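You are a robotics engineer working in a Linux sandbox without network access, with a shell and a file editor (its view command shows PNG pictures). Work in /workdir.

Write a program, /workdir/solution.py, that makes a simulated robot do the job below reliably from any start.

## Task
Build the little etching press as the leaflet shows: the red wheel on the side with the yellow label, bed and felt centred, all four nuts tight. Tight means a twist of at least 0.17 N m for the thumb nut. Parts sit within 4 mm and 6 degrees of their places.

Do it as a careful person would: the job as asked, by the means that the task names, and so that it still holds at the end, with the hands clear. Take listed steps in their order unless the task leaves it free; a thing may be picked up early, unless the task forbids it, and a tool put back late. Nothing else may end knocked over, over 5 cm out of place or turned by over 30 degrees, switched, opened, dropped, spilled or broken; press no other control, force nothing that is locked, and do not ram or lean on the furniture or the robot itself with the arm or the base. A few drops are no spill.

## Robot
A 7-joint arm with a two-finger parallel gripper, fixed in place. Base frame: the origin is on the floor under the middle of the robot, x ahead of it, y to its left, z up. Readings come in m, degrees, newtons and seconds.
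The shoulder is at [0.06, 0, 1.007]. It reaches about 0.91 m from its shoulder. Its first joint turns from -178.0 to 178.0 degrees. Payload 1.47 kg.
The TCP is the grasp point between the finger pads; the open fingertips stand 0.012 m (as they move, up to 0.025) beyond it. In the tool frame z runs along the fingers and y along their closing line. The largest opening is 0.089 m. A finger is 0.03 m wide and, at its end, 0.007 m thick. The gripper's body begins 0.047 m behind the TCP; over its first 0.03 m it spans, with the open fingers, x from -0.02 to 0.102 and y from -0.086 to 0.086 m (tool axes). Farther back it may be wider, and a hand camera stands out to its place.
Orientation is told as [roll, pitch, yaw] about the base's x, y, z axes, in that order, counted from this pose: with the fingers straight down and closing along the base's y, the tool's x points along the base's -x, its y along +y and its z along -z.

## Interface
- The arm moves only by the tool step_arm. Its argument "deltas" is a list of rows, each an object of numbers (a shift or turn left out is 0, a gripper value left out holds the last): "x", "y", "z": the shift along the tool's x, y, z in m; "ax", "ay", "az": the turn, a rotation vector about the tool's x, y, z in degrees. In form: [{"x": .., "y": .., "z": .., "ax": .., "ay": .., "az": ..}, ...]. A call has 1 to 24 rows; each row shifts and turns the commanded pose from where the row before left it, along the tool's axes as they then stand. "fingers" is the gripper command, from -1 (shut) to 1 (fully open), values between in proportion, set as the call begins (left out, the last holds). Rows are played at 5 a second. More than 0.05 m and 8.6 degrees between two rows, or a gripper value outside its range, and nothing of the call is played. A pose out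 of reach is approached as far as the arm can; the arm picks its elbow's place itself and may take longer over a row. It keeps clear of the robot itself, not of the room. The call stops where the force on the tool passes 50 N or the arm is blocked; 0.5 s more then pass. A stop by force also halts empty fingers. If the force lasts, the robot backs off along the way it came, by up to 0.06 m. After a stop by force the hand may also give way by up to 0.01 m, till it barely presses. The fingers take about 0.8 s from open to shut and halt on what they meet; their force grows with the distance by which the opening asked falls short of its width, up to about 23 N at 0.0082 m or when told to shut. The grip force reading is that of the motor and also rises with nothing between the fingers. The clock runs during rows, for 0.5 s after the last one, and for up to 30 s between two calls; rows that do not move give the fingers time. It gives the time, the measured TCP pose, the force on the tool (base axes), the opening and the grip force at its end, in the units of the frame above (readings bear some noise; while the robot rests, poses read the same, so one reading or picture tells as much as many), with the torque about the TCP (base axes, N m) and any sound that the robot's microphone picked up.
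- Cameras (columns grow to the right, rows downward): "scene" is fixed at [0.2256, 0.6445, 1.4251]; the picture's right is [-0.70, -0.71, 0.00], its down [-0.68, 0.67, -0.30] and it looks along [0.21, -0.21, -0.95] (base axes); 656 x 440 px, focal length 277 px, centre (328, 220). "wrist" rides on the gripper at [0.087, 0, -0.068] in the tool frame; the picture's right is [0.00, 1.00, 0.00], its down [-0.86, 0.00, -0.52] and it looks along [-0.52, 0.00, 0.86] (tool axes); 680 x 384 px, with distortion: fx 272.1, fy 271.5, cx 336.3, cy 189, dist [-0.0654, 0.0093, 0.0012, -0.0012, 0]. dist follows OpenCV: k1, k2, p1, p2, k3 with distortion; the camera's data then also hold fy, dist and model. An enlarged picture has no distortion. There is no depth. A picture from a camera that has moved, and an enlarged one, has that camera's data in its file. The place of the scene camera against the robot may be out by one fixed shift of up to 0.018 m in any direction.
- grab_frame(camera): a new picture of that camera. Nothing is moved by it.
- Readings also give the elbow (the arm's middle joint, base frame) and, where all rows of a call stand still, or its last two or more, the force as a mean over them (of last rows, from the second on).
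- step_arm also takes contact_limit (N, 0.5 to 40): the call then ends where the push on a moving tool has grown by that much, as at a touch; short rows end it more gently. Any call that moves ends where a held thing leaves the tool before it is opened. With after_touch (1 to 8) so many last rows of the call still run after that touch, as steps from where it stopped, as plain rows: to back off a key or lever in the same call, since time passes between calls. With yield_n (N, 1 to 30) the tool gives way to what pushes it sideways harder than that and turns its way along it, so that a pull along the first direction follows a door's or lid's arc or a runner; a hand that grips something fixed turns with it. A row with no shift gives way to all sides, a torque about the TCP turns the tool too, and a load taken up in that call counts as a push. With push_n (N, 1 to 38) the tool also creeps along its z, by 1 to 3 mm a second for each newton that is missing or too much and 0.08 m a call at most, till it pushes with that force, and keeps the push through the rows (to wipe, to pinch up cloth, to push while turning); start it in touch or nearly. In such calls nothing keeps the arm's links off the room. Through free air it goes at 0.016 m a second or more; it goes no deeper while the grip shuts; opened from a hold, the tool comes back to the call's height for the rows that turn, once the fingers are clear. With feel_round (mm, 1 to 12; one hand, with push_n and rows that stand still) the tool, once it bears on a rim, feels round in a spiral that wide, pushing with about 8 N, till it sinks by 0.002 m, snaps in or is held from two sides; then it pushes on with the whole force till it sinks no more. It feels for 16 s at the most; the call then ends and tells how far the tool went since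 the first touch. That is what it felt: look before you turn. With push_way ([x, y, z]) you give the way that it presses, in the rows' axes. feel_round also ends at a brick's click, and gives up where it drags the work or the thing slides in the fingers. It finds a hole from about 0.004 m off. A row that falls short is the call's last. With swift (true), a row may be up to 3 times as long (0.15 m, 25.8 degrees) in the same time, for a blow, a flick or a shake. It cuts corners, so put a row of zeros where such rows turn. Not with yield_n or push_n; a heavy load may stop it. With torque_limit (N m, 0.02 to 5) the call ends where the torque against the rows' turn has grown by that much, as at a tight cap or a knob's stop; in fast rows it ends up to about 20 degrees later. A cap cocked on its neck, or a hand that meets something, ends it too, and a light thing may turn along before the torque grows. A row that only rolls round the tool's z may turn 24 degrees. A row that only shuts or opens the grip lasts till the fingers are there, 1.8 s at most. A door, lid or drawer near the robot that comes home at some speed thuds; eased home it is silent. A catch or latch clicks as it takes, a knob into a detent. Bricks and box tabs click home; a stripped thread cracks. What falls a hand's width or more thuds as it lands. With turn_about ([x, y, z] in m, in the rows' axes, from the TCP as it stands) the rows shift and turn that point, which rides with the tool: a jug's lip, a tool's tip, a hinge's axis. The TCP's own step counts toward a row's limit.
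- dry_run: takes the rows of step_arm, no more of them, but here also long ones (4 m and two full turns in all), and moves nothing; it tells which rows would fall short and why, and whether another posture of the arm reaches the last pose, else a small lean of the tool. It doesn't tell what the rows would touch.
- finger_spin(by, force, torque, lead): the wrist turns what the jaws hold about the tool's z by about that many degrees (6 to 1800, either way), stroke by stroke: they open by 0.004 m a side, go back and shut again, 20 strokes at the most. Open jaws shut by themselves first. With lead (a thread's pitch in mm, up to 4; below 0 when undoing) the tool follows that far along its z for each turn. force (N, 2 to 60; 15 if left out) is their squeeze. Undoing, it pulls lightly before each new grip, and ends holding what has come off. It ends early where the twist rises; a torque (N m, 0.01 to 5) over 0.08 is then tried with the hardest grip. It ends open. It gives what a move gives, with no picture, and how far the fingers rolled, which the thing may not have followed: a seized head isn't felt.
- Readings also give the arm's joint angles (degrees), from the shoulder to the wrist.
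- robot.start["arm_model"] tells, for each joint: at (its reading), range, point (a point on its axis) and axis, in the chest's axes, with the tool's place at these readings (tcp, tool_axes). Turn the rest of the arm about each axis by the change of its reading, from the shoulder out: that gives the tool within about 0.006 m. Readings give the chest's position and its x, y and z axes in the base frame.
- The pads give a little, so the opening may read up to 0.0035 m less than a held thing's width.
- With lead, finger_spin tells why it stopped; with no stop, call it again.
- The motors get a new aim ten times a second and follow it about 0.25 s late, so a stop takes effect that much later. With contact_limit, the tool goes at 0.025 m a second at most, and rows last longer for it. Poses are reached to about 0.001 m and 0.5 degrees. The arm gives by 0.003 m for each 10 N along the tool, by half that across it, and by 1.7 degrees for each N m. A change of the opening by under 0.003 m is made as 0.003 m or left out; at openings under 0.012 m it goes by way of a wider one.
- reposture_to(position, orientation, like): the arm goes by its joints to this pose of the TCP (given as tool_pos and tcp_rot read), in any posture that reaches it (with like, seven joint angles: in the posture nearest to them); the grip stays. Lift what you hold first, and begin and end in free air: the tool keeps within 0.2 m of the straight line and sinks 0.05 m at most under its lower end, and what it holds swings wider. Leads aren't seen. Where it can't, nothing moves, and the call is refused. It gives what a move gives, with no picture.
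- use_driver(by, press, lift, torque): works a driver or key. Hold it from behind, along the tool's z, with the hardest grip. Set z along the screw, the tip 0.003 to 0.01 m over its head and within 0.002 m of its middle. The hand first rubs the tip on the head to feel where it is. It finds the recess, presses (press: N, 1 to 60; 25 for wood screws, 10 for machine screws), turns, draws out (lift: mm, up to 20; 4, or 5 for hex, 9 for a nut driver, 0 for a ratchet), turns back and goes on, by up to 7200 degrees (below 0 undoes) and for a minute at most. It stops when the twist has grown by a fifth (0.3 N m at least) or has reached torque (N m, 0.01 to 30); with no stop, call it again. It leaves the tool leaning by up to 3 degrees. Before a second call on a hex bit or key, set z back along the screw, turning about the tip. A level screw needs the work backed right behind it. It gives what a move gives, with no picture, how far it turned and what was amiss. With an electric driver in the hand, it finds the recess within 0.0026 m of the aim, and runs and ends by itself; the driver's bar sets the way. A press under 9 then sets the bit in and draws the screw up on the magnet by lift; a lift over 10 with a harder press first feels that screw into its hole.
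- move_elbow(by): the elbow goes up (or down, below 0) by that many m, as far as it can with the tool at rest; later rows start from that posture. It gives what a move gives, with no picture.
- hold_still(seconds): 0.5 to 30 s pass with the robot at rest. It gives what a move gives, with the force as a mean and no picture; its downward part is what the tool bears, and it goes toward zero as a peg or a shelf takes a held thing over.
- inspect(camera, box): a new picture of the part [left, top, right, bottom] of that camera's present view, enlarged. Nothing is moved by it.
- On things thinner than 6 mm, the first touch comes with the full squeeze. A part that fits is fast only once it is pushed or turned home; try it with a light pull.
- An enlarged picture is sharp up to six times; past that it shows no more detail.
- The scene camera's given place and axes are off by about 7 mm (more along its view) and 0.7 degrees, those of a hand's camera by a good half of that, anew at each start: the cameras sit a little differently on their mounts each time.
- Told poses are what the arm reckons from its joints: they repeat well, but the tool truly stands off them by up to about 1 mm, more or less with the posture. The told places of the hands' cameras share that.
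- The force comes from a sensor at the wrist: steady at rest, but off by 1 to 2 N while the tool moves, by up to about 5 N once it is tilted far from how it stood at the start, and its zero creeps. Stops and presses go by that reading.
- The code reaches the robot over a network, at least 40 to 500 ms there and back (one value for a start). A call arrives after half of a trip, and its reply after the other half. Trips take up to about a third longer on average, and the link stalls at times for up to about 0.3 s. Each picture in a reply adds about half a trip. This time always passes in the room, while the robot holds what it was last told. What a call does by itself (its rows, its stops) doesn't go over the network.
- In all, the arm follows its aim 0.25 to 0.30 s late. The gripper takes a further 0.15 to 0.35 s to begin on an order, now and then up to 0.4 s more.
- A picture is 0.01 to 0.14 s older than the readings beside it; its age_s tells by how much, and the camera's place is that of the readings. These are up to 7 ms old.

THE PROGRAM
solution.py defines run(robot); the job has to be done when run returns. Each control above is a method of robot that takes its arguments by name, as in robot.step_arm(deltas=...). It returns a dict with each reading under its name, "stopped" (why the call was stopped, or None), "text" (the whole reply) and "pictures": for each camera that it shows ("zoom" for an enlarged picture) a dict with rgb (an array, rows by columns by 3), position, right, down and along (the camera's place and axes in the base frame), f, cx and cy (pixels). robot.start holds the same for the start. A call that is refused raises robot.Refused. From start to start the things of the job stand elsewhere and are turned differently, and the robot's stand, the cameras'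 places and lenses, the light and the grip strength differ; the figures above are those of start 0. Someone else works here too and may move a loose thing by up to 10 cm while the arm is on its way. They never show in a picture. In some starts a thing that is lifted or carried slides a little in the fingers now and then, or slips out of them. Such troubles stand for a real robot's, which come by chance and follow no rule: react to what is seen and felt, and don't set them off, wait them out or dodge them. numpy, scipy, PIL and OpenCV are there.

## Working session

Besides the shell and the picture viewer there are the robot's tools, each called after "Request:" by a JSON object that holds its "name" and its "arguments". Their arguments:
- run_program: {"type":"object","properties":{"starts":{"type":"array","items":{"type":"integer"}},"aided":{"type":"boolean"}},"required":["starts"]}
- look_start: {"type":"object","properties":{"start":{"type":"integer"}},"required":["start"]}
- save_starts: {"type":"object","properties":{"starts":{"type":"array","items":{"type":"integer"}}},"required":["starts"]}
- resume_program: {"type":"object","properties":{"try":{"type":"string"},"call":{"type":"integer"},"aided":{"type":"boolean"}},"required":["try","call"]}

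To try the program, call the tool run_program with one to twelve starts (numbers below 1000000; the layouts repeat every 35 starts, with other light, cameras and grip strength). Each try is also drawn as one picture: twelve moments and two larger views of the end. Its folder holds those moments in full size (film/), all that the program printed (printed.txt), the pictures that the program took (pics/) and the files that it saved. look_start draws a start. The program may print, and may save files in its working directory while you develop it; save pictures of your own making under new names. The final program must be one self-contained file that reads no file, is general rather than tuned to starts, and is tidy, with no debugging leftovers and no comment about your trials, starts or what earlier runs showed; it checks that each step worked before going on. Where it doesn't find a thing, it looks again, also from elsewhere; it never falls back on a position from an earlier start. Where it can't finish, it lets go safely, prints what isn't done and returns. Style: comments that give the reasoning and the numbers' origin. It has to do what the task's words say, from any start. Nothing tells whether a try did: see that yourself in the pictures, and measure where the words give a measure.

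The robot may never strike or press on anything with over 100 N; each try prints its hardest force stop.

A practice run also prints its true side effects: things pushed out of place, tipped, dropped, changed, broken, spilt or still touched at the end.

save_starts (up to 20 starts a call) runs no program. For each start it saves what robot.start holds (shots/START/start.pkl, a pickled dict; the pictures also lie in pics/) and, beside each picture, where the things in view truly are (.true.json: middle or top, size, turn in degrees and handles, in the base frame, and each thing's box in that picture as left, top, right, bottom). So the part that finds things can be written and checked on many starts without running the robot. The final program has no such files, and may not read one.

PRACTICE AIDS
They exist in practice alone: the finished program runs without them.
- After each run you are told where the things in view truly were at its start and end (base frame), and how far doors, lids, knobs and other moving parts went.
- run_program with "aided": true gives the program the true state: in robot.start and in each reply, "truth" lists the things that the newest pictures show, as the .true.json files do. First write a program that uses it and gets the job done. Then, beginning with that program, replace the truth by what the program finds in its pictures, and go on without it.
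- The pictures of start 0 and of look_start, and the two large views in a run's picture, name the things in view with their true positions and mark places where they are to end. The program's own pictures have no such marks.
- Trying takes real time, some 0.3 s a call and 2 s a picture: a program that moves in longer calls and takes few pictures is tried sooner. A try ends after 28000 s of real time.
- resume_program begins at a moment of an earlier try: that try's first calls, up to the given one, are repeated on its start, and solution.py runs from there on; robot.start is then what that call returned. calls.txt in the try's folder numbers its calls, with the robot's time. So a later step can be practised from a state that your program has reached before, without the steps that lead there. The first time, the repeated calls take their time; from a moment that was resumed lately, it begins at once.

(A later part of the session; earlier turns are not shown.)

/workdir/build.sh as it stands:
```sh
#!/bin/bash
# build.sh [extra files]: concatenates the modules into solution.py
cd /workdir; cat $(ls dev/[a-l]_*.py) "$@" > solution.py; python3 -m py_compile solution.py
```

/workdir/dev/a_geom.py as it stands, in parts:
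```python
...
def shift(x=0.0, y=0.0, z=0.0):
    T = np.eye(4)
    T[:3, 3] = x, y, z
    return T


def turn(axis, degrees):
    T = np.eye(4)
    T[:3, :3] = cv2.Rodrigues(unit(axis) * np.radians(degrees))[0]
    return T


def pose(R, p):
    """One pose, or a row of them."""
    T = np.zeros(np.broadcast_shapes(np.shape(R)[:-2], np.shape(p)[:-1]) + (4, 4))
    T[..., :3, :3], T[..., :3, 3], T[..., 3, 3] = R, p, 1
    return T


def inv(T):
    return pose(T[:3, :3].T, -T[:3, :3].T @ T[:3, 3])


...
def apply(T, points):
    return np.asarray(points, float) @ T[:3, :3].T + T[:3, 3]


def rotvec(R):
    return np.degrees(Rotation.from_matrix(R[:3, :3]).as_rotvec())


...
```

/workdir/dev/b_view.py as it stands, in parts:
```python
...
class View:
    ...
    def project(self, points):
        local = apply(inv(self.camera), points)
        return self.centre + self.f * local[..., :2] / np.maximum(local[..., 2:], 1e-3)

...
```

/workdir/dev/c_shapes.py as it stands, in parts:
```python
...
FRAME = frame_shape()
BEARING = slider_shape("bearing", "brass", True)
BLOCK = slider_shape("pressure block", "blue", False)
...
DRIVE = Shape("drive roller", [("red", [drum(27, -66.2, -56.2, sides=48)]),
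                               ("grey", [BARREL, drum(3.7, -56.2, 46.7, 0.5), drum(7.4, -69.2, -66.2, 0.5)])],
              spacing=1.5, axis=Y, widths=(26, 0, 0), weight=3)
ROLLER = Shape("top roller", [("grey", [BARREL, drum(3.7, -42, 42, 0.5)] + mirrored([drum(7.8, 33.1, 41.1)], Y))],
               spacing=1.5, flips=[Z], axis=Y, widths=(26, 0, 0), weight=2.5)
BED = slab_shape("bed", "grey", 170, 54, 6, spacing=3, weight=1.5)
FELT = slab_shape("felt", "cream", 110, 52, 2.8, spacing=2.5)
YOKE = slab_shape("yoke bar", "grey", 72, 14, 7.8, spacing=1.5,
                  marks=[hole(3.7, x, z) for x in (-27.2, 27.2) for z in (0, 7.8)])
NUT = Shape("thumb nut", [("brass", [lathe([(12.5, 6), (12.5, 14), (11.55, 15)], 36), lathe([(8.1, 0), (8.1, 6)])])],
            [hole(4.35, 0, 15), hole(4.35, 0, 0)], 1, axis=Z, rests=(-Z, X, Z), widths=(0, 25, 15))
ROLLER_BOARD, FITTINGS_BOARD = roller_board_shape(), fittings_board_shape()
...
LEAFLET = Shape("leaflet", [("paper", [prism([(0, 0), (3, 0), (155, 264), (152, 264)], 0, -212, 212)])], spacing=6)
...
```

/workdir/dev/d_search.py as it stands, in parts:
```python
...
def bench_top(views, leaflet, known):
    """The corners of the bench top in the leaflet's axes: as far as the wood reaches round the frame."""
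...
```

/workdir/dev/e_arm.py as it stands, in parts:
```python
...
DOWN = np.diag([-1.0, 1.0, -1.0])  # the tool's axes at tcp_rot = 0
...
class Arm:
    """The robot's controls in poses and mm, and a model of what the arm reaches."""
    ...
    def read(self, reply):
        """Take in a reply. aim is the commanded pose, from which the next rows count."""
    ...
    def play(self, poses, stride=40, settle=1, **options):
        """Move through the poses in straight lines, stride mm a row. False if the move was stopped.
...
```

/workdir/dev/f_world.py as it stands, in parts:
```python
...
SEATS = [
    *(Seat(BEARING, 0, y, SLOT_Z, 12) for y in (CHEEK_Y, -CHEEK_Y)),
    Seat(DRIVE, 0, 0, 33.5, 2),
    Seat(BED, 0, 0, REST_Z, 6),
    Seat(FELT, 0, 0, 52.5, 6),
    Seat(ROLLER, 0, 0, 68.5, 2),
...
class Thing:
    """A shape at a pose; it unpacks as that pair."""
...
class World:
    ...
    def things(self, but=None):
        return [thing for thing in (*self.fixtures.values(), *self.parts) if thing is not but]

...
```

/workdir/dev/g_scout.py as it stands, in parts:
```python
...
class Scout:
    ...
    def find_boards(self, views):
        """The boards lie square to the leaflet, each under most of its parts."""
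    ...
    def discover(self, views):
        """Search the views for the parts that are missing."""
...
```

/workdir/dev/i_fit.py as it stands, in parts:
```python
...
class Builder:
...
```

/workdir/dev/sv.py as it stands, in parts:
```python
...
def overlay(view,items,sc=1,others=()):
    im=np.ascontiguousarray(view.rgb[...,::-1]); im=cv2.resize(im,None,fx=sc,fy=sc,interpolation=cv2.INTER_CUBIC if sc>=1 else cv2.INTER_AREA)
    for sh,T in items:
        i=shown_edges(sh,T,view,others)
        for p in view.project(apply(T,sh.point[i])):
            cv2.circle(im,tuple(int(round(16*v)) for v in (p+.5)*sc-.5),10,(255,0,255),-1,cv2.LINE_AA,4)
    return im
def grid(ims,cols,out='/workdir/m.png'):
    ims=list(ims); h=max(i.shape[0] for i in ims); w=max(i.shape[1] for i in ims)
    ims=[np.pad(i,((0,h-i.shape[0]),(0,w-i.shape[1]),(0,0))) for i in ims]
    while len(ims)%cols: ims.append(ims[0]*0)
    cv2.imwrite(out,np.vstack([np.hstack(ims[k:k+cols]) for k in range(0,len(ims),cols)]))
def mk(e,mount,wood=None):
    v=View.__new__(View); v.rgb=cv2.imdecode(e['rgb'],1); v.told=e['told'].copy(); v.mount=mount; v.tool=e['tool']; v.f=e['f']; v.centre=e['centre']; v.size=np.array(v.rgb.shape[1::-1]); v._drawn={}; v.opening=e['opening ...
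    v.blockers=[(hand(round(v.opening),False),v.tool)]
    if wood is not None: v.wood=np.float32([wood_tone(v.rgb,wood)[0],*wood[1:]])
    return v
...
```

```bash
cd /workdir; cut -c1-220 runs/012_start0/log.txt | grep -v "survey " | sed -n 18,200p
```

```text
   202     update bearing 0.69 [519. 342. 756.] up [ 0. -0.  1.]
   202     missing [] pic 8
   202 == seat 1 bearing 2 cpu 149
   223   examine bearing 0.73 moved [-0.1  0.1 -0.8] F[-227.6    1.5    7.1] up[0. 0. 1.] yaw 1.7 err [ 1.3 -0.4 -0.5] true tilt 0 yaw -45.0 frame [0. 0. 0.] -0.00 pic 9
   223   plan bearing 2 c3.9 w17 tip[-0.   0.   8.3] lean 0 0 lift 12
   246   grip 16.8 off [-0.63  0.39  0.26] F [-0.2  0.2  0. ] j [ 64.8  38.3 -32.  102.2  26.2  47.2  65.3]
   253   in hand [-0.01  0.06  0.02] [ 0.22 -1.01  0.03] 0.66 err [ 1.4 -0.5 -0.3] true tilt 0 yaw -47.0 goal [ 0.12 -0.17 -0.  ] pic 10
   268      play 1.5  F [-2.   2.4  0.6] M [0.05 0.04 0.02] F[  0.6 -36.9  32.9] up[-0. -0.  1.] yaw -0.3
   268   lowered, left -0.6
   275 == seat 1 bearing 3 cpu 157
   290   examine bearing 0.64 moved [-0.2  0.1 -0.2] F[  0.1 -36.8  21.4] up[0. 0. 1.] yaw 1.3 err [ 1.6 -0.9 -0.3] true tilt 0 yaw -45.0 frame [ 0.08 -0.14 -0.09] 0.02 pic 11
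   290 == seat 2 drive roller 1 cpu 159
   308   examine drive roller 0.65 moved [0.2 0.5 1.3] F[146.9  30.4  38. ] up[0.04 0.02 1.  ] yaw -178.3 err [ 1.3 -0.6  0.2] true tilt 1 yaw -45.0 frame [0. 0. 0.] -0.00 pic 12
   308   plan drive roller 24 c3.3 w26 tip[0.  0.9 7.7] lean 9 7 lift 0
   334   grip 26.0 off [ 0.33  0.61 -0.58] F [-1.2  1.5  0.5] j [  65.    36.4   10.7   98.   -16.2   39.6 -139.6]
   348   in hand [0.54 0.12 0.66] [-0.   -5.6  -0.01] 0.71 err [ 0.7 -0.7 -0.2] true tilt 7 yaw 133.0 goal [-0.17  0.21  0.01] pic 13
   362      play 1.5 stopped in row 18: the force on the tool changed by as much  F [ 0.   0.2 -1.8] M [-0.08  0.05 -0.01] F[ 0.7 -2.3 48.2] up[-0.  0. -1.] yaw -179.8
   363      play None  F [-0.1  0.  -0.4] M [-0.07  0.01  0.  ] F[ 0.7 -2.4 48.1] up[-0. -0. -1.] yaw -179.8
   365      play None  F [-0.3 -0.3  2.1] M [-0.03 -0.01 -0.01] F[ 0.8 -2.4 47.9] up[-0. -0. -1.] yaw -179.8
   367      play None  F [-0.4 -0.2  2.3] M [-0.02 -0.01  0.01] F[ 0.8 -2.4 47.9] up[-0. -0. -1.] yaw -179.8
   368      play None  F [-0.9  0.1  3.6] M [ 0.02 -0.02  0.02] F[ 0.5 -2.8 47.8] up[-0. -0. -1.] yaw -179.7
   370      play None  F [-0.4 -0.5  4.8] M [ 0.04 -0.06  0.  ] F[ 0.4 -2.8 47.6] up[-0.   -0.01 -1.  ] yaw -179.8
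   372      play None  F [-0.3 -0.6  4.8] M [ 0.06 -0.05 -0.01] F[ 0.5 -2.7 47.6] up[-0.   -0.01 -1.  ] yaw -179.8
   373      play None  F [-0.2 -0.6  6. ] M [ 0.07 -0.07  0.  ] F[ 0.5 -3.  47.5] up[-0.   -0.01 -1.  ] yaw -179.8
   375      play None  F [-0.2 -0.2  3.7] M [ 0.03 -0.05  0.  ] F[ 0.5 -2.6 47.7] up[-0.   -0.01 -1.  ] yaw -179.8
   375   lowered, left 14.0
   382   in hand [-0.04  0.07  0.09] [ 0.    0.05 -0.  ] 0.70 err [ 1.5 -0.5 -0.9] true tilt 3 yaw 133.0 goal [-0.19  0.01  0.01] pic 14
   399      play 1.5 stopped in row 4: the force on the tool changed by as much a F [ 0.2  0.  -2.1] M [-0.04  0.09  0.  ] F[ 0.3  2.4 33.4] up[ 0.01 -0.   -1.  ] yaw -179.9
   399   lowered, left -0.1
   407 == seat 2 drive roller 2 cpu 165
   417   examine drive roller 0.60 moved [-1.2 -1.6 -0.3] F[-0.5  2.  33.2] up[0. 0. 1.] yaw 0.1 err [ 0.9 -0.  -0.5] true tilt 7 yaw 133.0 frame [ 0.11 -0.02 -0.07] 0.02 pic 15
   417 == seat 3 bed 1 cpu 169
   441   examine bed 0.66 moved [ 0.7 -0.4  2.8] F[267.9 -50.9  17. ] up[ 0.   -0.01  1.  ] yaw 1.7 err [1.8 0.2 0.3] true tilt 0 yaw -45.0 frame [0. 0. 0.] -0.00 pic 16
   441   plan bed 4 c8.9 w54 tip[-71.7   0.    0. ] lean 15 15 lift 6
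   473   grip 54.4 off [ 1.06 -0.6  -0.24] F [ 0.2 -0.3  0.2] j [ 80.   62.5 -21.9  56.5  37.8  62.3  97.8]
   483   in hand [0.01 0.   0.54] [0.18 0.38 0.06] 0.41 err [ 2.4 -0.7  2.4] true tilt 2 yaw -46.0 goal [-0.28 -0.04 -0.  ] pic 17
   495      play 1.5  F [ 0.   0.  -1.5] M [-0.03 -0.1  -0.08] F[-0.3 -0.3 52.5] up[0. 0. 1.] yaw -0.2
   495   lowered, left 0.1
   499 == seat 3 bed 2 cpu 174
   516   examine bed 0.64 moved [-0.5  0.3  0.1] F[ 0.5  0.3 46.5] up[0. 0. 1.] yaw 0.4 err [ 1.3 -0.7 -0.2] true tilt 0 yaw -46.0 frame [ 0.07 -0.18  0.03] 0.12 pic 18
   516 == seat 4 felt 1 cpu 177
   541   examine felt 0.79 moved [-0.2  0.5  0.9] F[297.4  39.3  16.3] up[ 0. -0.  1.] yaw -15.5 err [ 1.4 -0.3  0. ] true tilt 0 yaw -62.0 frame [0. 0. 0.] -0.00 pic 19
   541   plan felt 4 None
   541   clear away felt
   562   examine top roller 0.63 moved [-0.2  0.5  0.7] F[225.3  90.2  20.2] up[0. 0. 1.] yaw -164.6 err [ 0.8 -0.6 -0.4] true tilt 7 yaw -31.0 frame [0. 0. 0.] -0.00 pic 20
   562   clear away top roller
   562   plan top roller 48 c3.2 w26 tip[  0.  -12.5  -7.4] lean 0 0 lift 4
   584   grip 25.6 off [-0.72 -0.34 -0.86] F [ 0.1 -0.2  0. ] j [ 96.6  40.7 -17.   92.9  14.9  48.7  14.8]
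   589   in hand [0.04 0.08 0.54] [0.01 0.08 0.02] 0.63 err [ 0.7 -0.9 -1. ] true tilt 7 yaw -45.0 goal [0. 0. 0.] pic 21
   595      play 1.5  F [ 0.1 -0.2 -2.5] M [ 0.    0.05 -0.01] F[201.3  52.6  33.6] up[-0.    0.01  1.  ] yaw -178.4
   595   lowered, left 0.3
   602 == seat 4 felt 2 cpu 186
   620   examine felt 0.68 moved [ 0.5 -0.1 -0.4] F[297.   39.1  15.9] up[-0.   -0.01  1.  ] yaw 164.7 err [ 1.9 -0.4 -0.3] true tilt 0 yaw -62.0 frame [0. 0. 0.] -0.00 pic 22
   620   plan felt 4 c6.8 w52 tip[52.3  0.  -3.2] lean 7 7 lift 5
   645   grip 52.0 off [ 0.08 -0.83 -1.02] F [ 0.1 -0.4  0.2] j [ 85.3  45.7  -6.8  84.3  13.8  45.3 -46.4]
   655   in hand [-0.01  0.11  0.63] [-0.23  0.1   0.02] 0.78 err [ 1.4 -1.8 -1.7] true tilt 0 yaw -47.0 goal [ 0.13 -0.38 -0.  ] pic 23
   666      play 1.5  F [ 0.2 -0.4  0.1] M [ 0.04  0.02 -0.02] F[-0.1  0.5 57.2] up[-0.  0.  1.] yaw 179.8
   666   lowered, left -0.4
   674 == seat 4 felt 3 cpu 192
   686   examine felt 0.63 moved [ 0.3 -0.1 -0.1] F[-0.4 -0.  52.4] up[-0.01 -0.01  1.  ] yaw -179.7 err [1.3 0.1 0.1] true tilt 0 yaw -47.0 frame [ 0.05 -0.17 -0.  ] 0.05 pic 24
   686 == seat 5 top roller 1 cpu 195
   705   examine top roller 0.60 moved [ 0.4  0.9 -0.6] F[202.2  51.6  29.5] up[0. 0. 1.] yaw -178.3 err [ 0.8 -0.  -0.1] true tilt 4 yaw -45.0 frame [0. 0. 0.] -0.00 pic 25
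   705   plan top roller 48 c2.4 w26 tip[ 0.   0.7 -5.5] lean 8 7 lift 0
   725   grip 26.0 off [-0.46 -0.54 -0.35] F [-0.5  0.4  0.7] j [ 94.6  40.9 -18.2  92.9  11.   42.2  28.4]
   732   in hand [-0.03  0.1   0.33] [-0.03  0.31  0.05] 0.72 err [ 1.1 -0.3 -1.1] true tilt 4 yaw -47.0 goal [ 0.09 -0.32 -0.  ] pic 26
   744      play 1.5 stopped in row 4: the force on the tool changed by as much a F [ 0.1 -0.1 -1. ] M [ 0.05 -0.05 -0.02] F[-0.   0.4 68. ] up[0. 0. 1.] yaw 179.9
   744   lowered, left -0.5
   751 == seat 5 top roller 2 cpu 199
   764   examine top roller 0.63 moved [0.2 0.7 0.1] F[ 0.5 -0.7 68.6] up[ 0.01 -0.   -1.  ] yaw 180.0 err [ 1.2  0.  -0.1] true tilt 7 yaw -47.0 frame [-0.2   0.06  0.01] -0.11 pic 27
   764 == seat 6 pressure block 1 cpu 201
   778   examine pressure block 0.82 moved [-0.5  0.5 -0.6] F[-183.1    5.     7.2] up[0. 0. 1.] yaw 159.1 err [ 0.8 -0.7 -0.6] true tilt 0 yaw -68.0 frame [0. 0. 0.] -0.00 pic 28
   778   plan pressure block 2 c2.1 w17 tip[0.  0.  6.8] lean 0 0 lift 1
   795   grip 16.8 off [-0.39  0.48 -0.09] F [ 0.  -0.3  0.2] j [ 56.3  34.  -16.9 104.1  13.2  44.1 -79.6]
   806   in hand [-0.01  0.02 -0.26] [0.06 0.82 0.01] 0.74 err [ 0.8  0.2 -0.9] true tilt 0 yaw 133.0 goal [ 0.12  0.32 -0.  ] pic 29
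   814      play 1.5  F [-1.7  1.8  1.1] M [ 0.06  0.05 -0.02] F[ 1.1 37.2 78.4] up[-0. -0.  1.] yaw 0.2
   814   lowered, left 0.9
   818 == seat 6 pressure block 2 cpu 205
   833   examine pressure block 0.89 moved [-0.2 -0.  -0.9] F[ 0.2 37.  75.6] up[0. 0. 1.] yaw -2.0 err [ 0.9 -0.2 -0.1] true tilt 0 yaw 131.0 frame [ 0.01  0.21 -0.01] 0.08 pic 30
   833 == seat 7 pressure block 1 cpu 208
   854   examine pressure block 0.85 moved [-0.2  0.4 -0.8] F[-408.3   21.8   -0.9] up[0. 0. 1.] yaw -116.1 err [ 1.1 -1.1 -0.7] true tilt 0 yaw -163.0 frame [0. 0. 0.] -0.00 pic 31
   854   plan pressure block 2 None
   854   clear away pressure block
   854   plan pressure block 60 c1.8 w24 tip[ 0.  -0.   6.8] lean 0 0 lift 0
   880   grip 24.0 off [0.53 0.81 0.09] F [ 0.  -0.4  0.5] j [ 36.6  41.8 -21.1  93.7  19.   48.2 -99.4]
   887   in hand [-0.03  0.03 -0.19] [0.08 0.31 0.01] 0.75 err [ 0.  -0.8 -0.3] true tilt 0 yaw -180.0 goal [0. 0. 0.] pic 32
   893      play 1.5 stopped in row 6: the force on the tool changed by as much a F [ 0.3 -0.4  0.8] M [ 0.06  0.03 -0.01] F[-220.6    8.2    7.5] up[0.   0.01 1.  ] yaw -133.1
   893   lowered, left -0.7
   900 == seat 7 pressure block 2 cpu 212
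   914   examine pressure block 0.86 moved [ 0.4 -0.5 -1. ] F[-221.3    8.4    7.3] up[0. 0. 1.] yaw 46.8 err [ 0.6 -0.8 -0.5] true tilt 0 yaw -180.0 frame [0. 0. 0.] -0.00 pic 33
   914   plan pressure block 2 c2.1 w17 tip[-0.   0.   8.3] lean 0 0 lift 0
   934   grip 16.8 off [ 0.02 -0.62 -0.46] F [-0.1 -0.3  0.9] j [ 68.   38.3 -35.1 103.6  29.   47.4  18.5]
   944   in hand [-0.01 -0.   -0.4 ] [ 0.01  1.13 -0.01] 0.74 err [ 0.7 -0.7 -0.6] true tilt 0 yaw 133.0 goal [ 0.05  0.34 -0.  ] pic 34
   952      play 1.5  F [-0.2 -0.7  3.4] M [ 0.04  0.01 -0.02] F[  0.2 -36.8  75.7] up[0. 0. 1.] yaw -0.1
   952   lowered, left -0.8
   956 == seat 7 pressure block 3 cpu 216
   973   examine pressure block 0.85 moved [ 0.5  0.2 -0.8] F[ -0.2 -37.5  75.7] up[0. 0. 1.] yaw 0.4 err [ 1.4 -0.4 -0. ] true tilt 0 yaw 133.0 frame [ 0.08  0.05 -0.05] -0.16 pic 35
   973 == seat 8 yoke bar 1 cpu 218
   990   examine yoke bar 0.64 moved [-0.   0.3 -1. ] F[-199.   -65.1   24.6] up[-0. -0. -1.] yaw 1.9 err [ 1.4 -0.6 -0.2] true tilt 0 yaw -45.0 frame [0. 0. 0.] -0.00 pic 36
   990   plan yoke bar 4 c2.7 w14 tip[0.  0.  6.3] lean 0 0 lift 0
  1014   grip 14.0 off [ 0.12  0.36 -0.1 ] F [-0.2 -0.4  0.9] j [  51.2   45.8  -15.1   82.7   13.4   53.4 -102.5]
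  1021   in hand [-0.01  0.01  0.61] [0.   0.39 0.04] 0.76 err [ 1.5 -1.  -0.4] true tilt 0 yaw -47.0 goal [0.01 0.03 0.  ] pic 37
  1029      play 1.5  F [-0.5 -0.7  3.4] M [ 0.09  0.   -0.01] F[ -0.3  36.7 100.7] up[ 0.01 -0.   -1.  ] yaw 0.1
  1030      play None  F [-0.4 -0.6  3.5] M [ 0.09  0.   -0.03] F[ -0.3  36.7 100.7] up[ 0. -0. -1.] yaw 0.1
  1030   lowered, left -0.1
  1034 == seat 8 yoke bar 2 cpu 223
  1047   examine yoke bar 0.72 moved [ 0.7 -0.2  0.1] F[ -0.5  36.7 100.9] up[-0. -0. -1.] yaw -0.1 err [ 1.5 -0.4  0.2] true tilt 0 yaw -47.0 frame [-0.01 -0.11  0.01] 0.08 pic 38
  1047 == seat 9 yoke bar 1 cpu 227
  1067   examine yoke bar 0.62 moved [-0.3  0.5 -0.5] F[-305.1  -67.8   24.6] up[-0. -0. -1.] yaw 1.7 err [ 1.2 -0.8 -0.1] true tilt 0 yaw -45.0 frame [0. 0. 0.] -0.00 pic 39
  1067   plan yoke bar 4 c2.8 w14 tip[0.  0.  6.3] lean 0 0 lift 1
  1097   grip 14.0 off [-0.9   0.19 -0.45] F [-0.3 -0.5  0.9] j [  37.3   49.    -9.7   75.9    9.    56.1 -108.9]
  1106   in hand [0.01 0.02 1.52] [-0.01 -0.48  0.06] 0.79 err [ 1.8 -1.5 -1.9] true tilt 0 yaw -47.0 goal [ 0.24 -0.32  0.  ] pic 40
  1114      play 1.5  F [-0.6 -0.7  1.2] M [ 0.04 -0.1  -0.02] F[ -0.  -36.7  99.5] up[-0. -0. -1.] yaw 0.0
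  1114   lowered, left -1.3
  1118 == seat 9 yoke bar 2 cpu 231
  1131   examine yoke bar 0.74 moved [-0.6  0.5  0.4] F[  0.7 -37.  101.2] up[-0. -0. -1.] yaw -0.1 err [ 1.3 -0.1  0.6] true tilt 0 yaw -47.0 frame [-0.09  0.08 -0.  ] 0.14 pic 41
  1131 == seat 10 thumb nut 1 cpu 234
  1146   examine thumb nut 0.81 moved [-0.5  0.5 -0.5] F[-174.7   68.5    7.3] up[0. 0. 1.] yaw 37.2 err [ 1.1 -0.1  0. ] true tilt 0 yaw -45.0 frame [0. 0. 0.] -0.00 pic 42
  1146   plan thumb nut 24 c1.7 w25 tip[0. 0. 5.] lean 0 0 lift 0
  1167   grip 24.4 off [-0.12  0.02  0.08] F [-0.4 -0.6  0.9] j [ 59.6  24.3 -18.  120.6  12.5  36.7 -55. ]
  1178   in hand [-0.01  0.01 -0.07] [ 0.04  0.1  -0.  ] 0.79 err [ 0.6  0.2 -0.8] true tilt 0 yaw -180.0 goal [0.16 0.22 0.  ] pic 43
  1183      play 1.5 stopped in row 7: the force on the tool changed by as much a F [-0.4 -0.6  0.7] M [ 0.03 -0.1  -0.03] F[ 26.7  37.6 106.9] up[ 0. -0.  1.] yaw 0.0
  1183   lowered, left -0.1
  1212    spin 360  F[ 28.1  37.3 136. ] up[ 0.01 -0.   -1.  ] yaw 179.8 [ 72.7  24.  -11.3 101.1   5.9  55.4 105.8]
  1277    spin 1800  F[ 27.7  37.3 132.8] up[ 0.01 -0.   -1.  ] yaw 112.3 [ 68.3  23.8  -6.3 101.7   3.3  54.5 174.8]
  1359    spin 1800  F[ 27.2  36.6 130.6] up[-0.01  0.   -1.  ] yaw -140.5 [ 51.8  24.8  12.8 100.9  -7.   55.3  74.6]
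  1373    spin 1800 the twist at the wrist rose to the torque asked for F[ 27.7  37.4 130.6] up[ 0.  0. -1.] yaw -144.4 [ 52.   24.5  12.4 101.3  -6.2  54.9  77.9]
  1377 == seat 10 thumb nut 2 cpu 237
  1390   examine thumb nut 0.71 moved [-0.3 -0.  -0.4] F[ 26.9  37.1 100.6] up[0. 0. 1.] yaw -65.9 err [ 1.2  0.1 -0.7] true tilt 0 yaw 158.0 frame [ 0.21  0.27 -0.  ] -0.11 pic 44
  1390 == seat 11 thumb nut 1 cpu 239
  1405   examine thumb nut 0.75 moved [-0.3  0.3 -0.9] F[-240.6   83.9    7.4] up[0. 0. 1.] yaw 65.5 err [ 1.3 -0.8  0.1] true tilt 0 yaw 97.0 frame [0. 0. 0.] -0.00 pic 45
  1405   plan thumb nut 24 c1.7 w25 tip[0. 0. 5.] lean 0 0 lift 0
  1426   grip 24.4 off [-0.47  0.35 -0.16] F [-0.4 -1.1  0.8] j [ 18.3  22.5  15.9 123.  -10.1  35.8 -44.1]
  1435   in hand [0.02 0.01 0.53] [ 0.05 -0.72  0.  ] 0.82 err [ 0.8  0.2 -0.8] true tilt 0 yaw -34.0 goal [-0.04  0.14  0.  ] pic 46
  1441      play 1.5 stopped in row 7: the force on the tool changed by as much a F [-0.6 -0.5  1. ] M [ 0.14 -0.05 -0.01] F[-26.3 -36.7 106.4] up[-0.01 -0.    1.  ] yaw 0.1
  1441   lowered, left -0.6
  1470    spin 360  F[-26.4 -37.1 135.9] up[-0.01  0.01 -1.  ] yaw -180.0 [ 54.9  35.    1.5  83.1  -1.4  62.4 103.5]
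  1534    spin 1800  F[-26.3 -36.4 131.6] up[-0.01 -0.01 -1.  ] yaw 119.0 [ 63.7  34.9 -10.   84.9   5.8  60.5 160.4]
  1605    spin 1800 the twist at the wrist rose to the torque asked for F[-27.  -36.9 127.7] up[ 0. -0. -1.] yaw -146.0 [50.6 35.1  6.9 84.9 -4.5 60.1 71.1]
  1609 == seat 11 thumb nut 2 cpu 242
  1623   examine thumb nut 0.81 moved [ 0.2 -0.1 -0. ] F[-26.9 -36.7 101. ] up[0. 0. 1.] yaw -83.3 err [ 1.3 -0.5 -0.3] true tilt 0 yaw -56.0 frame [-0.41 -0.34  0.  ] 0.10 pic 47
  1623 == seat 12 thumb nut 1 cpu 244
  1637   examine thumb nut 0.83 moved [-0.5  0.5 -0.8] F[-292.5   70.3    7.1] up[0. 0. 1.] yaw 43.6 err [ 0.8 -0.1 -0.2] true tilt 0 yaw -4.0 frame [0. 0. 0.] -0.00 pic 48
  1637   plan thumb nut 24 c1.7 w25 tip[0. 0. 5.] lean 0 0 lift 0
  1655   grip 24.8 off [-0.52 -0.47 -0.87] F [-0.2 -1.3  0.5] j [ 34.   25.5  -5.4 116.9   3.8  37.9 111.5]
  1665   in hand [ 0.    0.01 -0.35] [ 0.07  0.09 -0.  ] 0.78 err [ 0.7 -0.8 -0.4] true tilt 0 yaw 34.0 goal [-0.13  0.27  0.  ] pic 49
  1671      play 1.5  F [-1.2 -2.   2.5] M [ 0.15  0.02 -0.04] F[ 27.5 -36.5 106.8] up[0. 0. 1.] yaw -0.3
  1671   lowered, left -0.2
  1700    spin 360  F[ 27.5 -36.6 135.6] up[-0.01  0.   -1.  ] yaw 179.4 [ 58.   37.8   3.8  78.8  -2.9  63.7 109.5]
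  1764    spin 1800  F[ 28.3 -37.  131.9] up[-0.   -0.02 -1.  ] yaw 119.3 [ 68.   37.3  -9.9  81.    6.4  61.2 164.5]
  1835    spin 1800 the twist at the wrist rose to the torque asked for F[ 27.6 -36.4 129. ] up[-0. -0. -1.] yaw -139.5 [55.1 38.2  7.7 79.6 -5.4 62.6 69.8]
  1839 == seat 12 thumb nut 2 cpu 247
  1857   examine thumb nut 0.82 moved [-0.2 -0.1 -0.1] F[ 26.9 -37.  100.9] up[0. 0. 1.] yaw 2.2 err [ 1.3 -0.2 -0.3] true tilt 0 yaw 11.0 frame [ 0.3   0.39 -0.  ] -0.25 pic 50
  1857 == seat 13 thumb nut 1 cpu 249
  1873   examine thumb nut 0.73 moved [-0.3  0.1 -0.7] F[-361.3   33.5    7.4] up[0. 0. 1.] yaw -60.3 err [ 1.1 -0.9  0. ] true tilt 0 yaw 79.0 frame [0. 0. 0.] -0.00 pic 51
  1873   plan thumb nut 24 c1.7 w25 tip[0. 0. 5.] lean 0 0 lift 0
  1896   grip 24.0 off [-0.64  0.1  -0.79] F [-0.1 -1.4  0.8] j [  9.5  34.6  15.  103.1 -12.2  44.  -62.2]
  1905   in hand [0.02 0.01 0.54] [ 0.05 -0.83  0.  ] 0.81 err [ 0.1  0.  -0.7] true tilt 0 yaw -61.0 goal [ 0.   -0.02 -0.  ] pic 52
  1910      play 1.5 stopped in row 7: the force on the tool changed by as much a F [-0.3 -1.5  0.7] M [ 0.15  0.03 -0.01] F[-26.3  37.2 106.1] up[-0.01 -0.    1.  ] yaw 0.1
  1910   lowered, left -0.9
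  1939    spin 360  F[-26.5  37.  137.2] up[ 0.01  0.   -1.  ] yaw -179.8 [ 51.   20.8   7.1 105.2  -2.6  54.2 105.9]
  2003    spin 1800  F[-26.7  36.7 134.2] up[ 0.01 -0.   -1.  ] yaw 129.7 [ 56.3  20.6   1.  106.    0.5  53.  154.2]
  2086    spin 1800  F[-26.7  36.8 132. ] up[-0.01  0.01 -1.  ] yaw -139.1 [ 45.   22.1  14.1 104.8  -6.7  54.5  68.1]
  2114    spin 1800 the twist at the wrist rose to the torque asked for F[-26.4  37.  131.9] up[ 0. -0. -1.] yaw 125.9 [ 57.1  21.    0.5 105.7  -0.1  53.1 158.7]
  2121 == seat 13 thumb nut 2 cpu 252
  2136   examine thumb nut 0.73 moved [ 0.3 -0.1 -0.2] F[-26.9  37.1 100.8] up[0. 0. 1.] yaw -1.6 err [ 1.4 -0.3 -0.5] true tilt 0 yaw -83.0 frame [-0.26 -0.17 -0.  ] 0.17 pic 53
  2136 END cpu 254
```

```bash
cd /workdir && tail -30 runs/012_start12/log.txt | cut -c1-220; cat runs/012_start12/printed.txt | tail; echo ------; cut -c1-200 runs/012_start15/log.txt | head -22;  cut -c1-200 runs/012_start15/log.txt | grep -A12 "MISHAP" | head -70
```

```text
    40 frame True [291.67 424.92 737.26] (array([295.1 , 427.94, 740.43]), -3.6361607211905014, np.float64(0.5601537290158733)) mount [ 0.8  -2.41 -5.35] [-0.17 -0.03  0.47] [4.77 0.27 0.46]
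------
    34 frame True [304.68 427.09 737.5 ] (array([303.84, 425.05, 741.96]), -60.413751819793944, np.float64(0.5821805019348772)) mount [-1.55  2.82 -1.27] [ 0.02  0.24 -0.08] [5.05 0.25 0.4 ]
    57     survey frame 0.58 [304. 425. 798.] up [-0. -0.  1.]
    57     survey leaflet 0.62 [442. 567. 874.] up [-0. -0.  1.]
    57     survey roller board 0.38 [121. 601. 758.] up [-0. -0.  1.]
    57     survey fittings board 0.36 [466. 252. 750.] up [-0. -0.  1.]
    57     survey drive roller 0.49 [167. 522. 779.] up [-0. -0.  1.]
    57     survey bed 0.52 [145. 674. 760.] up [ 0.   -0.01 -1.  ]
    57     survey felt 0.57 [ 53. 616. 759.] up [ 0. -0. -1.]
    57     survey top roller 0.47 [ 59. 553. 762.] up [-0.  0.  1.]
    57     survey yoke bar 0.58 [477. 339. 763.] up [-0.  0. -1.]
    57     survey yoke bar 0.57 [552. 264. 763.] up [ 0. -0.  1.]
    57     survey pressure block 0.59 [506. 256. 757.] up [-0. -0.  1.]
    57     survey bearing 0.59 [412. 309. 757.] up [-0.  0.  1.]
    57     survey bearing 0.58 [449. 273. 757.] up [-0. -0.  1.]
    57     survey thumb nut 0.54 [349. 267. 757.] up [-0.  0.  1.]
    57     survey thumb nut 0.53 [455. 206. 757.] up [-0.  0.  1.]
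    57     survey thumb nut 0.51 [402. 228. 757.] up [-0.  0.  1.]
    57     survey thumb nut 0.49 [516. 199. 757.] up [-0.  0.  1.]
    57     missing ['pressure block'] pic 2
    57 == seat 0 bearing 1 cpu 134
    73   examine bearing 0.77 moved [-0.1  0.5 -0.3] F[153.6  37.3   7.2] up[-0.  0.  1.] yaw -164.5 err [ 0.1 -0.1  1.1] true tilt 0 yaw -45.0 frame [0. 0. 0.] 0.00 pic 3
    73   plan bearing 2 c3.9 w17 tip[-0.   0.   8.3] lean 0 0 lift 12
   437 MISHAP in check_load : the bed slipped from the jaws
   458     update bed 0.66 [317. 398. 790.] up [-0.04 -0.02  1.  ]
   458     missing ['pressure block'] pic 16
   458 == seat 3 bed 3 cpu 227
   500   examine bed 0.61 moved [0.4 0.2 0.6] F[29.8 -1.5 52.1] up[ 0.   -0.01 -1.  ] yaw -178.1 err [1.1 0.2 0.6] true tilt 0 yaw 121.0 frame [ 0.32  0.01 -0.04] -0.08 pic 17
   500   plan bed 4 c6.7 w54 tip[-62.5   0.    6.3] lean 0 0 lift 6
   524   grip 53.9 off [ 0.24 -0.83 -0.52] F [-0.5 -0.7 -0.1] j [ 27.9  11.8  22.2 132.1  -7.8  37.3 -65. ]
   533   in hand [-0.02  0.    0.76] [-0.05 -0.45  0.01] 0.77 err [ 0.7 -0.  -0.4] true tilt 0 yaw 120.0 goal [ 0.01 -0.33  0.  ] pic 18
   545      play 1.5  F [-0.3 -0.6 -1.6] M [ 0.03 -0.08  0.  ] F[-0.  -0.1 57.5] up[ 0.  0. -1.] yaw -179.9
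   545   lowered, left -1.0
   553 == seat 3 bed 4 cpu 234
   569   examine bed 0.73 moved [ 0.8 -0.5 -0.2] F[ 0.6  0.2 52.3] up[ 0. -0. -1.] yaw 0.1 err [ 0.5 -0.6  0.9] true tilt 0 yaw 120.0 frame [0.18 0.28 0.01] 0.14 pic 19
   569 == seat 4 felt 1 cpu 239
--
   820 MISHAP in advance : a pressure block is missing
   850     missing ['pressure block'] pic 30
   850 == seat 7 pressure block 2 cpu 276
   850 MISHAP in advance : a pressure block is missing
   890     missing ['pressure block'] pic 32
   890 == seat 7 pressure block 3 cpu 292
   890 MISHAP in advance : a pressure block is missing
   932     missing ['pressure block'] pic 34
   932 == seat 7 pressure block 4 cpu 306
   932 MISHAP in advance : a pressure block is missing
   971     missing ['pressure block'] pic 36
   971 == seat 7 pressure block 5 cpu 322
   971 MISHAP in advance : a pressure block is missing
  1010     missing ['pressure block'] pic 38
  1010 == seat 7 pressure block 6 cpu 338
  1010 MISHAP in advance : a pressure block is missing
  1049     missing ['pressure block'] pic 40
  1049 == seat 7 pressure block 7 cpu 353
  1049 MISHAP in advance : a pressure block is missing
  1088     missing ['pressure block'] pic 42
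  1088 ABORT
  1088 END cpu 368
```

```bash
cd /workdir && ls -la runs/012_start12 | head -20; tail -5 runs/012_start12/calls.txt; free -m; cat /sys/fs/cgroup/memory.max /sys/fs/cgroup/memory.peak /sys/fs/cgroup/memory.events 2>/dev/null; dmesg 2>/dev/null | tail -5; nproc; ulimit -a | grep -i -E "mem|cpu"; df -h /workdir | tail -1; du -sh runs
```

```text
total 1632
drwxr-xr-x  4 agent agent    4096 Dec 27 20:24 .
drwxr-xr-x 31 agent agent    4096 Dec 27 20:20 ..
-rw-r--r--  1 agent agent     901 Jan  1  1970 calls.txt
drwxr-xr-x  2 agent agent    4096 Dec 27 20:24 film
-rw-r--r--  1 agent agent 1429273 Jan  1  1970 film.png
-rw-r--r--  1 agent agent     191 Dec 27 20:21 log.txt
-rw-r--r--  1 agent agent   99163 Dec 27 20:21 o001_frame.jpg
drwxr-xr-x  2 agent agent    4096 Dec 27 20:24 pics
-rw-r--r--  1 agent agent       0 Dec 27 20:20 printed.txt
-rw-r--r--  1 agent agent  112963 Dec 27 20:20 solution.py
46 67.3 s inspect
47 67.7 s inspect
48 68.1 s inspect
49 68.5 s inspect
50 68.9 s inspect
               total        used        free      shared  buff/cache   available
Mem:            3984         335        3498          13         376        3649
Swap:              0           0           0
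2
max locked memory           (kbytes, -l) 8192
max memory size             (kbytes, -m) unlimited
cpu time                   (seconds, -t) unlimited
virtual memory              (kbytes, -v) unlimited
/dev/vda        252G  3.1G   79G   4% /
1.6G	runs
```

```bash
cd /workdir && cut -c1-200 runs/012_start11/log.txt | grep -v " play " | tail -62 | head -50; echo; cut -c1-200 runs/012_start10/log.txt | grep -v " play " | grep -B6 -A16 "MISHAP"
```

```text
  1876   plan thumb nut 60 None
  1876   plan thumb nut 60 None
  1876   plan thumb nut 60 None
  1876   plan thumb nut 12 None
  1876   plan thumb nut 12 None
  1876   plan thumb nut 12 None
  1876   plan thumb nut 60 None
  1876   plan thumb nut 60 None
  1876   plan thumb nut 60 None
  1876 MISHAP in clear_away : no way was found to take the thumb nut
  1902     missing [] pic 63
  1902 == seat 13 thumb nut 4 cpu 322
  1916   examine thumb nut 0.42 moved [-0.  -1.3  4.8] F[ 59.3 -28.2   9.7] up[ 0.11 -1.    0.  ] yaw -166.0 err [-19.8  26.5 -99. ] true tilt 0 yaw -119.0 frame [-0.15 -0.29 -0.02] -0.04 pic 64
  1916   plan thumb nut 24 None
  1916   clear away thumb nut
  1916   plan thumb nut 60 None
  1916   plan thumb nut 60 None
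  1916   plan thumb nut 60 None
  1916   plan thumb nut 12 None
  1916   plan thumb nut 12 None
  1916   plan thumb nut 12 None
  1916   plan thumb nut 60 None
  1916   plan thumb nut 60 None
  1916   plan thumb nut 60 None
  1916 MISHAP in clear_away : no way was found to take the thumb nut
  1941     missing [] pic 66
  1941 == seat 13 thumb nut 5 cpu 332
  1955   examine thumb nut 0.48 moved [-0.9  3.8 -6.1] F[ 62.  -31.4   5.7] up[ 0.   -0.98 -0.25] yaw 165.5 err [ -20.7   30.3 -105.1] true tilt 0 yaw -119.0 frame [-0.12  0.03 -0.01] -0.68 pic 67
  1955   plan thumb nut 24 None
  1955   clear away thumb nut
  1955   plan thumb nut 60 None
  1955   plan thumb nut 60 None
  1955   plan thumb nut 60 None
  1955   plan thumb nut 12 None
  1955   plan thumb nut 12 None
  1955   plan thumb nut 12 None
  1955   plan thumb nut 60 None
  1955   plan thumb nut 60 None
  1955   plan thumb nut 60 None
  1955 MISHAP in clear_away : no way was found to take the thumb nut
  1980     missing [] pic 69
  1980 == seat 13 thumb nut 6 cpu 342
  1994   examine thumb nut 0.34 moved [ 1.7 -4.6  6.2] F[ 44.4 -39.1  10.3] up[ 0.15 -1.16  0.05] yaw 91.0 err [-18.9  25.7 -98.9] true tilt 0 yaw -119.0 frame [ 0.8  -0.56 -0.  ] -10.45 pic 70
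  1994   plan thumb nut 24 None
  1994   clear away thumb nut
  1994   plan thumb nut 60 None
  1994   plan thumb nut 60 None
  1994   plan thumb nut 60 None
  1994   plan thumb nut 12 None
  1994   plan thumb nut 12 None

   517   lowered, left 0.2
   525 == seat 4 felt 2 cpu 187
   537   examine felt 0.73 moved [-1.9 -2.1 -2.4] F[ 1.7 -1.8 50.1] up[-0.01 -0.    1.  ] yaw -179.3 err [-0.8 -2.7 -2.3] true tilt 0 yaw -92.0 frame [ 0.42  0.05 -0.  ] -0.09 pic 19
   537   plan felt 4 None
   537   clear away felt
   537   plan felt 4 None
   537 MISHAP in clear_away : no way was found to take the felt
   561     missing [] pic 21
   561 == seat 4 felt 3 cpu 194
   577   examine felt 0.61 moved [0.8 1.5 2.2] F[ 0.6 -1.3 55.1] up[-0.01  0.02 -1.  ] yaw -179.7 err [-0.  -1.2 -0.1] true tilt 0 yaw -92.0 frame [-0.07  0.24 -0.04] 0.03 pic 22
   577 == seat 5 top roller 1 cpu 198
   596   examine top roller 0.58 moved [ 0.1  0.2 -0.4] F[-209.4  -98.7   29.4] up[-0.04 -0.   -1.  ] yaw 5.5 err [-0.4 -0.3 -0.4] true tilt 0 yaw -87.0 frame [0. 0. 0.] -0.00 pic 23
   596   plan top roller 48 c2.3 w26 tip[ 0.  -0.   5.9] lean 0 0 lift 0
   614   grip 25.9 off [ 0.42 -0.34 -1.01] F [-0.1  0.   0.3] j [ 53.4  27.2  -5.4 111.7   3.5  41.2  42.8]
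   621   in hand [-0.04  0.08 -0.65] [0.01 0.2  0.03] 0.79 err [ 0.3 -0.2 -0. ] true tilt 0 yaw -92.0 goal [ 0.03 -0.11 -0.  ] pic 24
   632   lowered, left 0.4
   636 == seat 5 top roller 2 cpu 202
   643   examine top roller 0.67 moved [ 0.2 -0.3 -0.1] F[ 0.3  0.2 68.4] up[ 0.1 -0.   1. ] yaw 0.3 err [ 0.5 -1.  -0.5] true tilt 2 yaw -92.0 frame [ 0.07  0.05 -0.01] -0.05 pic 25
   643 == seat 6 pressure block 1 cpu 205
   658   examine pressure block 0.78 moved [ 0.   0.4 -0.5] F[234.6  67.9   7.8] up[-0.38  0.93 -0.  ] yaw -157.9 err [-0.5 -0.4 -0.1] true tilt 90 yaw -70.0 frame [0. 0. 0.] -0.00 pic 26
   658   plan pressure block 2 None
   658   clear away pressure block
   658   plan pressure block 60 None
```

```bash
cd /workdir && grep -h SOUND runs/012_start*/log.txt | cut -c1-150 | sort | uniq -c | sort -rn | head; cat >> dev/sv.py <<'E'
NAMES={s.name:s for s in (FRAME,LEAFLET,ROLLER_BOARD,FITTINGS_BOARD,DRIVE,BED,FELT,ROLLER,BEARING,BLOCK,YOKE,NUT)}
def load(f):
    D=pickle.load(open(glob.glob(f)[0],'rb')); V=[mk(e,D['mount'],D['wood']) for e in D['views']]
    class R: start=pickle.load(open('/workdir/shots/0/start.pkl','rb'))
    b=Builder(R); w=b.world; w.bench=D['bench']; w.top=D['top']; L=[]
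    for n,T,s in D['things']:
        t=Thing(NAMES[n],T,0.6); L.append(t)
        if NAMES[n] in (FRAME,LEAFLET,ROLLER_BOARD,FITTINGS_BOARD): w.fixtures[t.shape]=t
        else: t.seat=None if s is None else SEATS[s]; w.parts.append(t)
    D['list']=L
    return D,V,b
E
cat > dev/t13.py <<'E'
exec(open('/workdir/dev/sv.py').read())
ims=[]
for f,p in (('runs/012_start15/d002*',(612,181,748)),('runs/012_start11/d002*',(640,199,747))):
    D,V,b=load(f); w=b.world; L=w.fixtures[LEAFLET].pose
    print(w.top.min(0),w.top.max(0),apply(inv(L),p),[v.project(np.array(p,float)).round() for v in V])
    for v in V[-2:]:
        im=overlay(v,[],.5); cv2.polylines(im,[(v.project(apply(L,w.top[[0,1,3,2]]))*.5).astype(np.int32)],True,(0,0,255),1)
        cv2.circle(im,tuple((v.project(np.array(p,float))*.5).astype(int)),14,(255,0,255),1); ims.append(im)
grid(ims,2)
E
python3 dev/t13.py
```

```text
[-554. -274.    0.] [329.  79.   0.] [392.85917173 -75.94946985   6.41750955] [array([1199.,  325.]), array([1598.,  333.]), array([1937.,  323.]), array([2337.,  326.])]
[-584. -274.    0.] [389.  -6.   0.] [381.43783799  -6.87397292   6.73261757] [array([1184.,  176.]), array([1647.,  177.]), array([1958.,  180.]), array([2467.,  181.])]
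```

View /workdir/m.png

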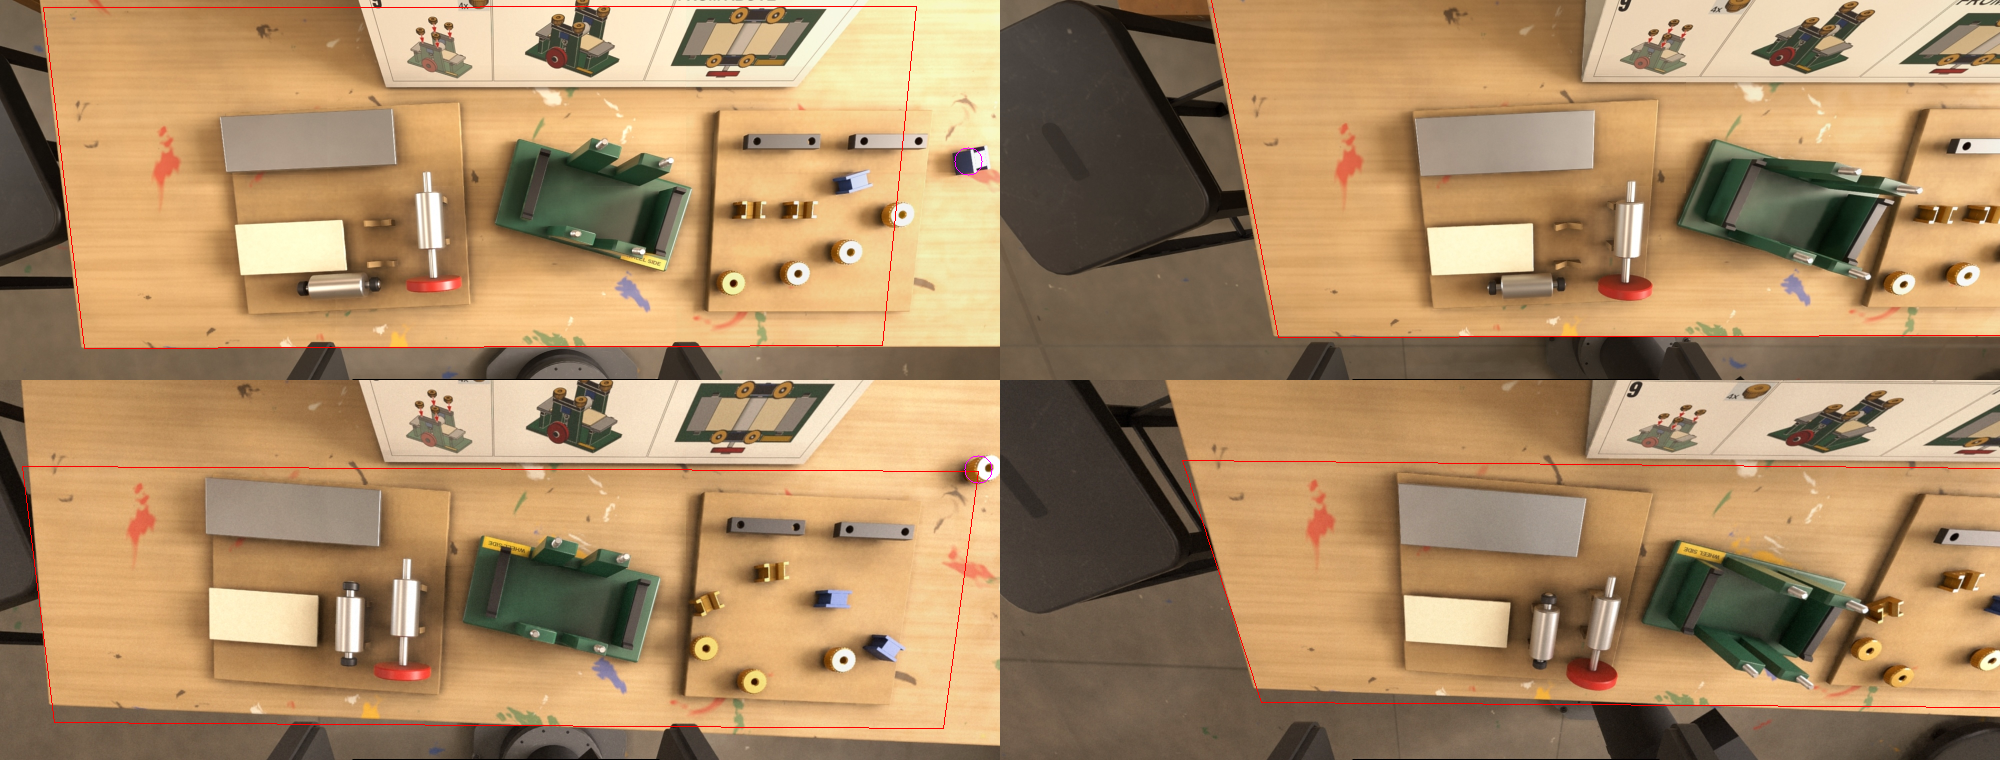

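```bash
cd /workdir && cat > dev/t14.py <<'E'
exec(open('/workdir/dev/sv.py').read())
import resource,cProfile,pstats
rss=lambda: resource.getrusage(resource.RUSAGE_SELF).ru_maxrss//1024
print('import',rss(),time.process_time())
D,V,b=load('runs/012_start%s/d002*'%sys.argv[1]); w=b.world; w.parts=[]; del w.fixtures[ROLLER_BOARD],w.fixtures[FITTINGS_BOARD]
print('load',rss())
w.top=bench_top(V,w.fixtures[LEAFLET].pose,w.things()); print('top',rss(),w.top.min(0),w.top.max(0))
pr=cProfile.Profile(); pr.enable()
b.scout.discover(V); print('discover',rss(),time.process_time(),[(p.shape.name,round(p.score,2)) for p in w.parts])
b.scout.find_boards(V); print('boards',rss(),time.process_time())
pr.disable(); pstats.Stats(pr).sort_stats('tottime').print_stats(14)
E
python3 dev/t14.py 15 | cut -c1-170
```

```text
import 92 0.677951801
load 115
top 287 [-559. -274.    0.] [354.  79.   0.]
discover 1006 99.067991946 [('drive roller', np.float64(0.5)), ('bed', np.float64(0.53)), ('felt', np.float64(0.57)), ('top roller', np.float64(0.46)), ('yoke bar', np.fl
boards 1006 102.208374294
         22586844 function calls (22579408 primitive calls) in 100.910 seconds

   Ordered by: internal time
   List reduced from 318 to 14 due to restriction <14>

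   ncalls  tottime  percall  cumtime  percall filename:lineno(function)
     1559   15.678    0.010   64.358    0.041 /workdir/dev/d_search.py:11(rate)
   619404   14.577    0.000   14.577    0.000 {method 'reduce' of 'numpy.ufunc' objects}
     5742   12.760    0.002   12.760    0.002 {dilate}
    11930   10.774    0.001   12.234    0.001 /workdir/dev/d_search.py:21(pixels)
      638    5.582    0.009   30.257    0.047 /workdir/dev/b_view.py:150(edge_maps)
    47164    4.859    0.000    9.976    0.000 /workdir/dev/a_geom.py:160(hides)
     5335    4.488    0.001    4.488    0.001 {GaussianBlur}
    94328    3.931    0.000    3.931    0.000 {method 'reduceat' of 'numpy.ufunc' objects}
    11037    1.483    0.000    4.877    0.000 /workdir/dev/b_view.py:180(match_edges)
    13568    1.378    0.000   14.422    0.001 /workdir/dev/a_geom.py:173(in_sight)
   341732    1.270    0.000    1.336    0.000 /workdir/dev/a_geom.py:53(apply)
```

```bash
cd /workdir && cat > dev/x_rows.py <<'E'


def run(robot):
    np.set_printoptions(suppress=True, precision=2)
    arm = Arm(robot)
    def cam():
        r = robot.hold_still(seconds=0.5)
        return 1000 * np.array(robot.grab_frame(camera='wrist')['pictures']['wrist']['position'])
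    arm.play([shift(150, -50, 50) @ arm.aim])
    for opt in ({}, dict(contact_limit=10)):
        for x, z in ((0.34, 1.5), (0.04, 1.44), (0.16, 1.26), (0.26, 1.0)):
            for s in (1, -1):
                a = cam()
                r = robot.step_arm(deltas=[dict(x=s * x / 1000, z=s * z / 1000)] * 24, **opt)
                print(opt, 24 * x * -s, 24 * z * -s, cam() - a, list(r['pictures']))
    arm.read(robot.hold_still(seconds=0.5)); arm.aim = arm.tool
    for lean in (12, -12):
        T = pose((turn(Z, 40) @ turn(Y, lean))[:3, :3] @ DOWN, (300, 450, 1050))
        arm.play([T]); print('there', inv(T)[:3, :3] @ (arm.tool - T)[:3, 3], rotvec(inv(T) @ arm.tool), arm.joints)
        a = cam()
        for k in range(3):
            arm.play([shift(z=-30) @ arm.aim], stride=1.5, contact_limit=4)
            print(cam() - a, (arm.tool - T)[:3, 3], (arm.aim - T)[:3, 3], rotvec(inv(T) @ arm.tool), arm.joints)
E
./build.sh dev/x_rows.py
```

```text
(no output)
```

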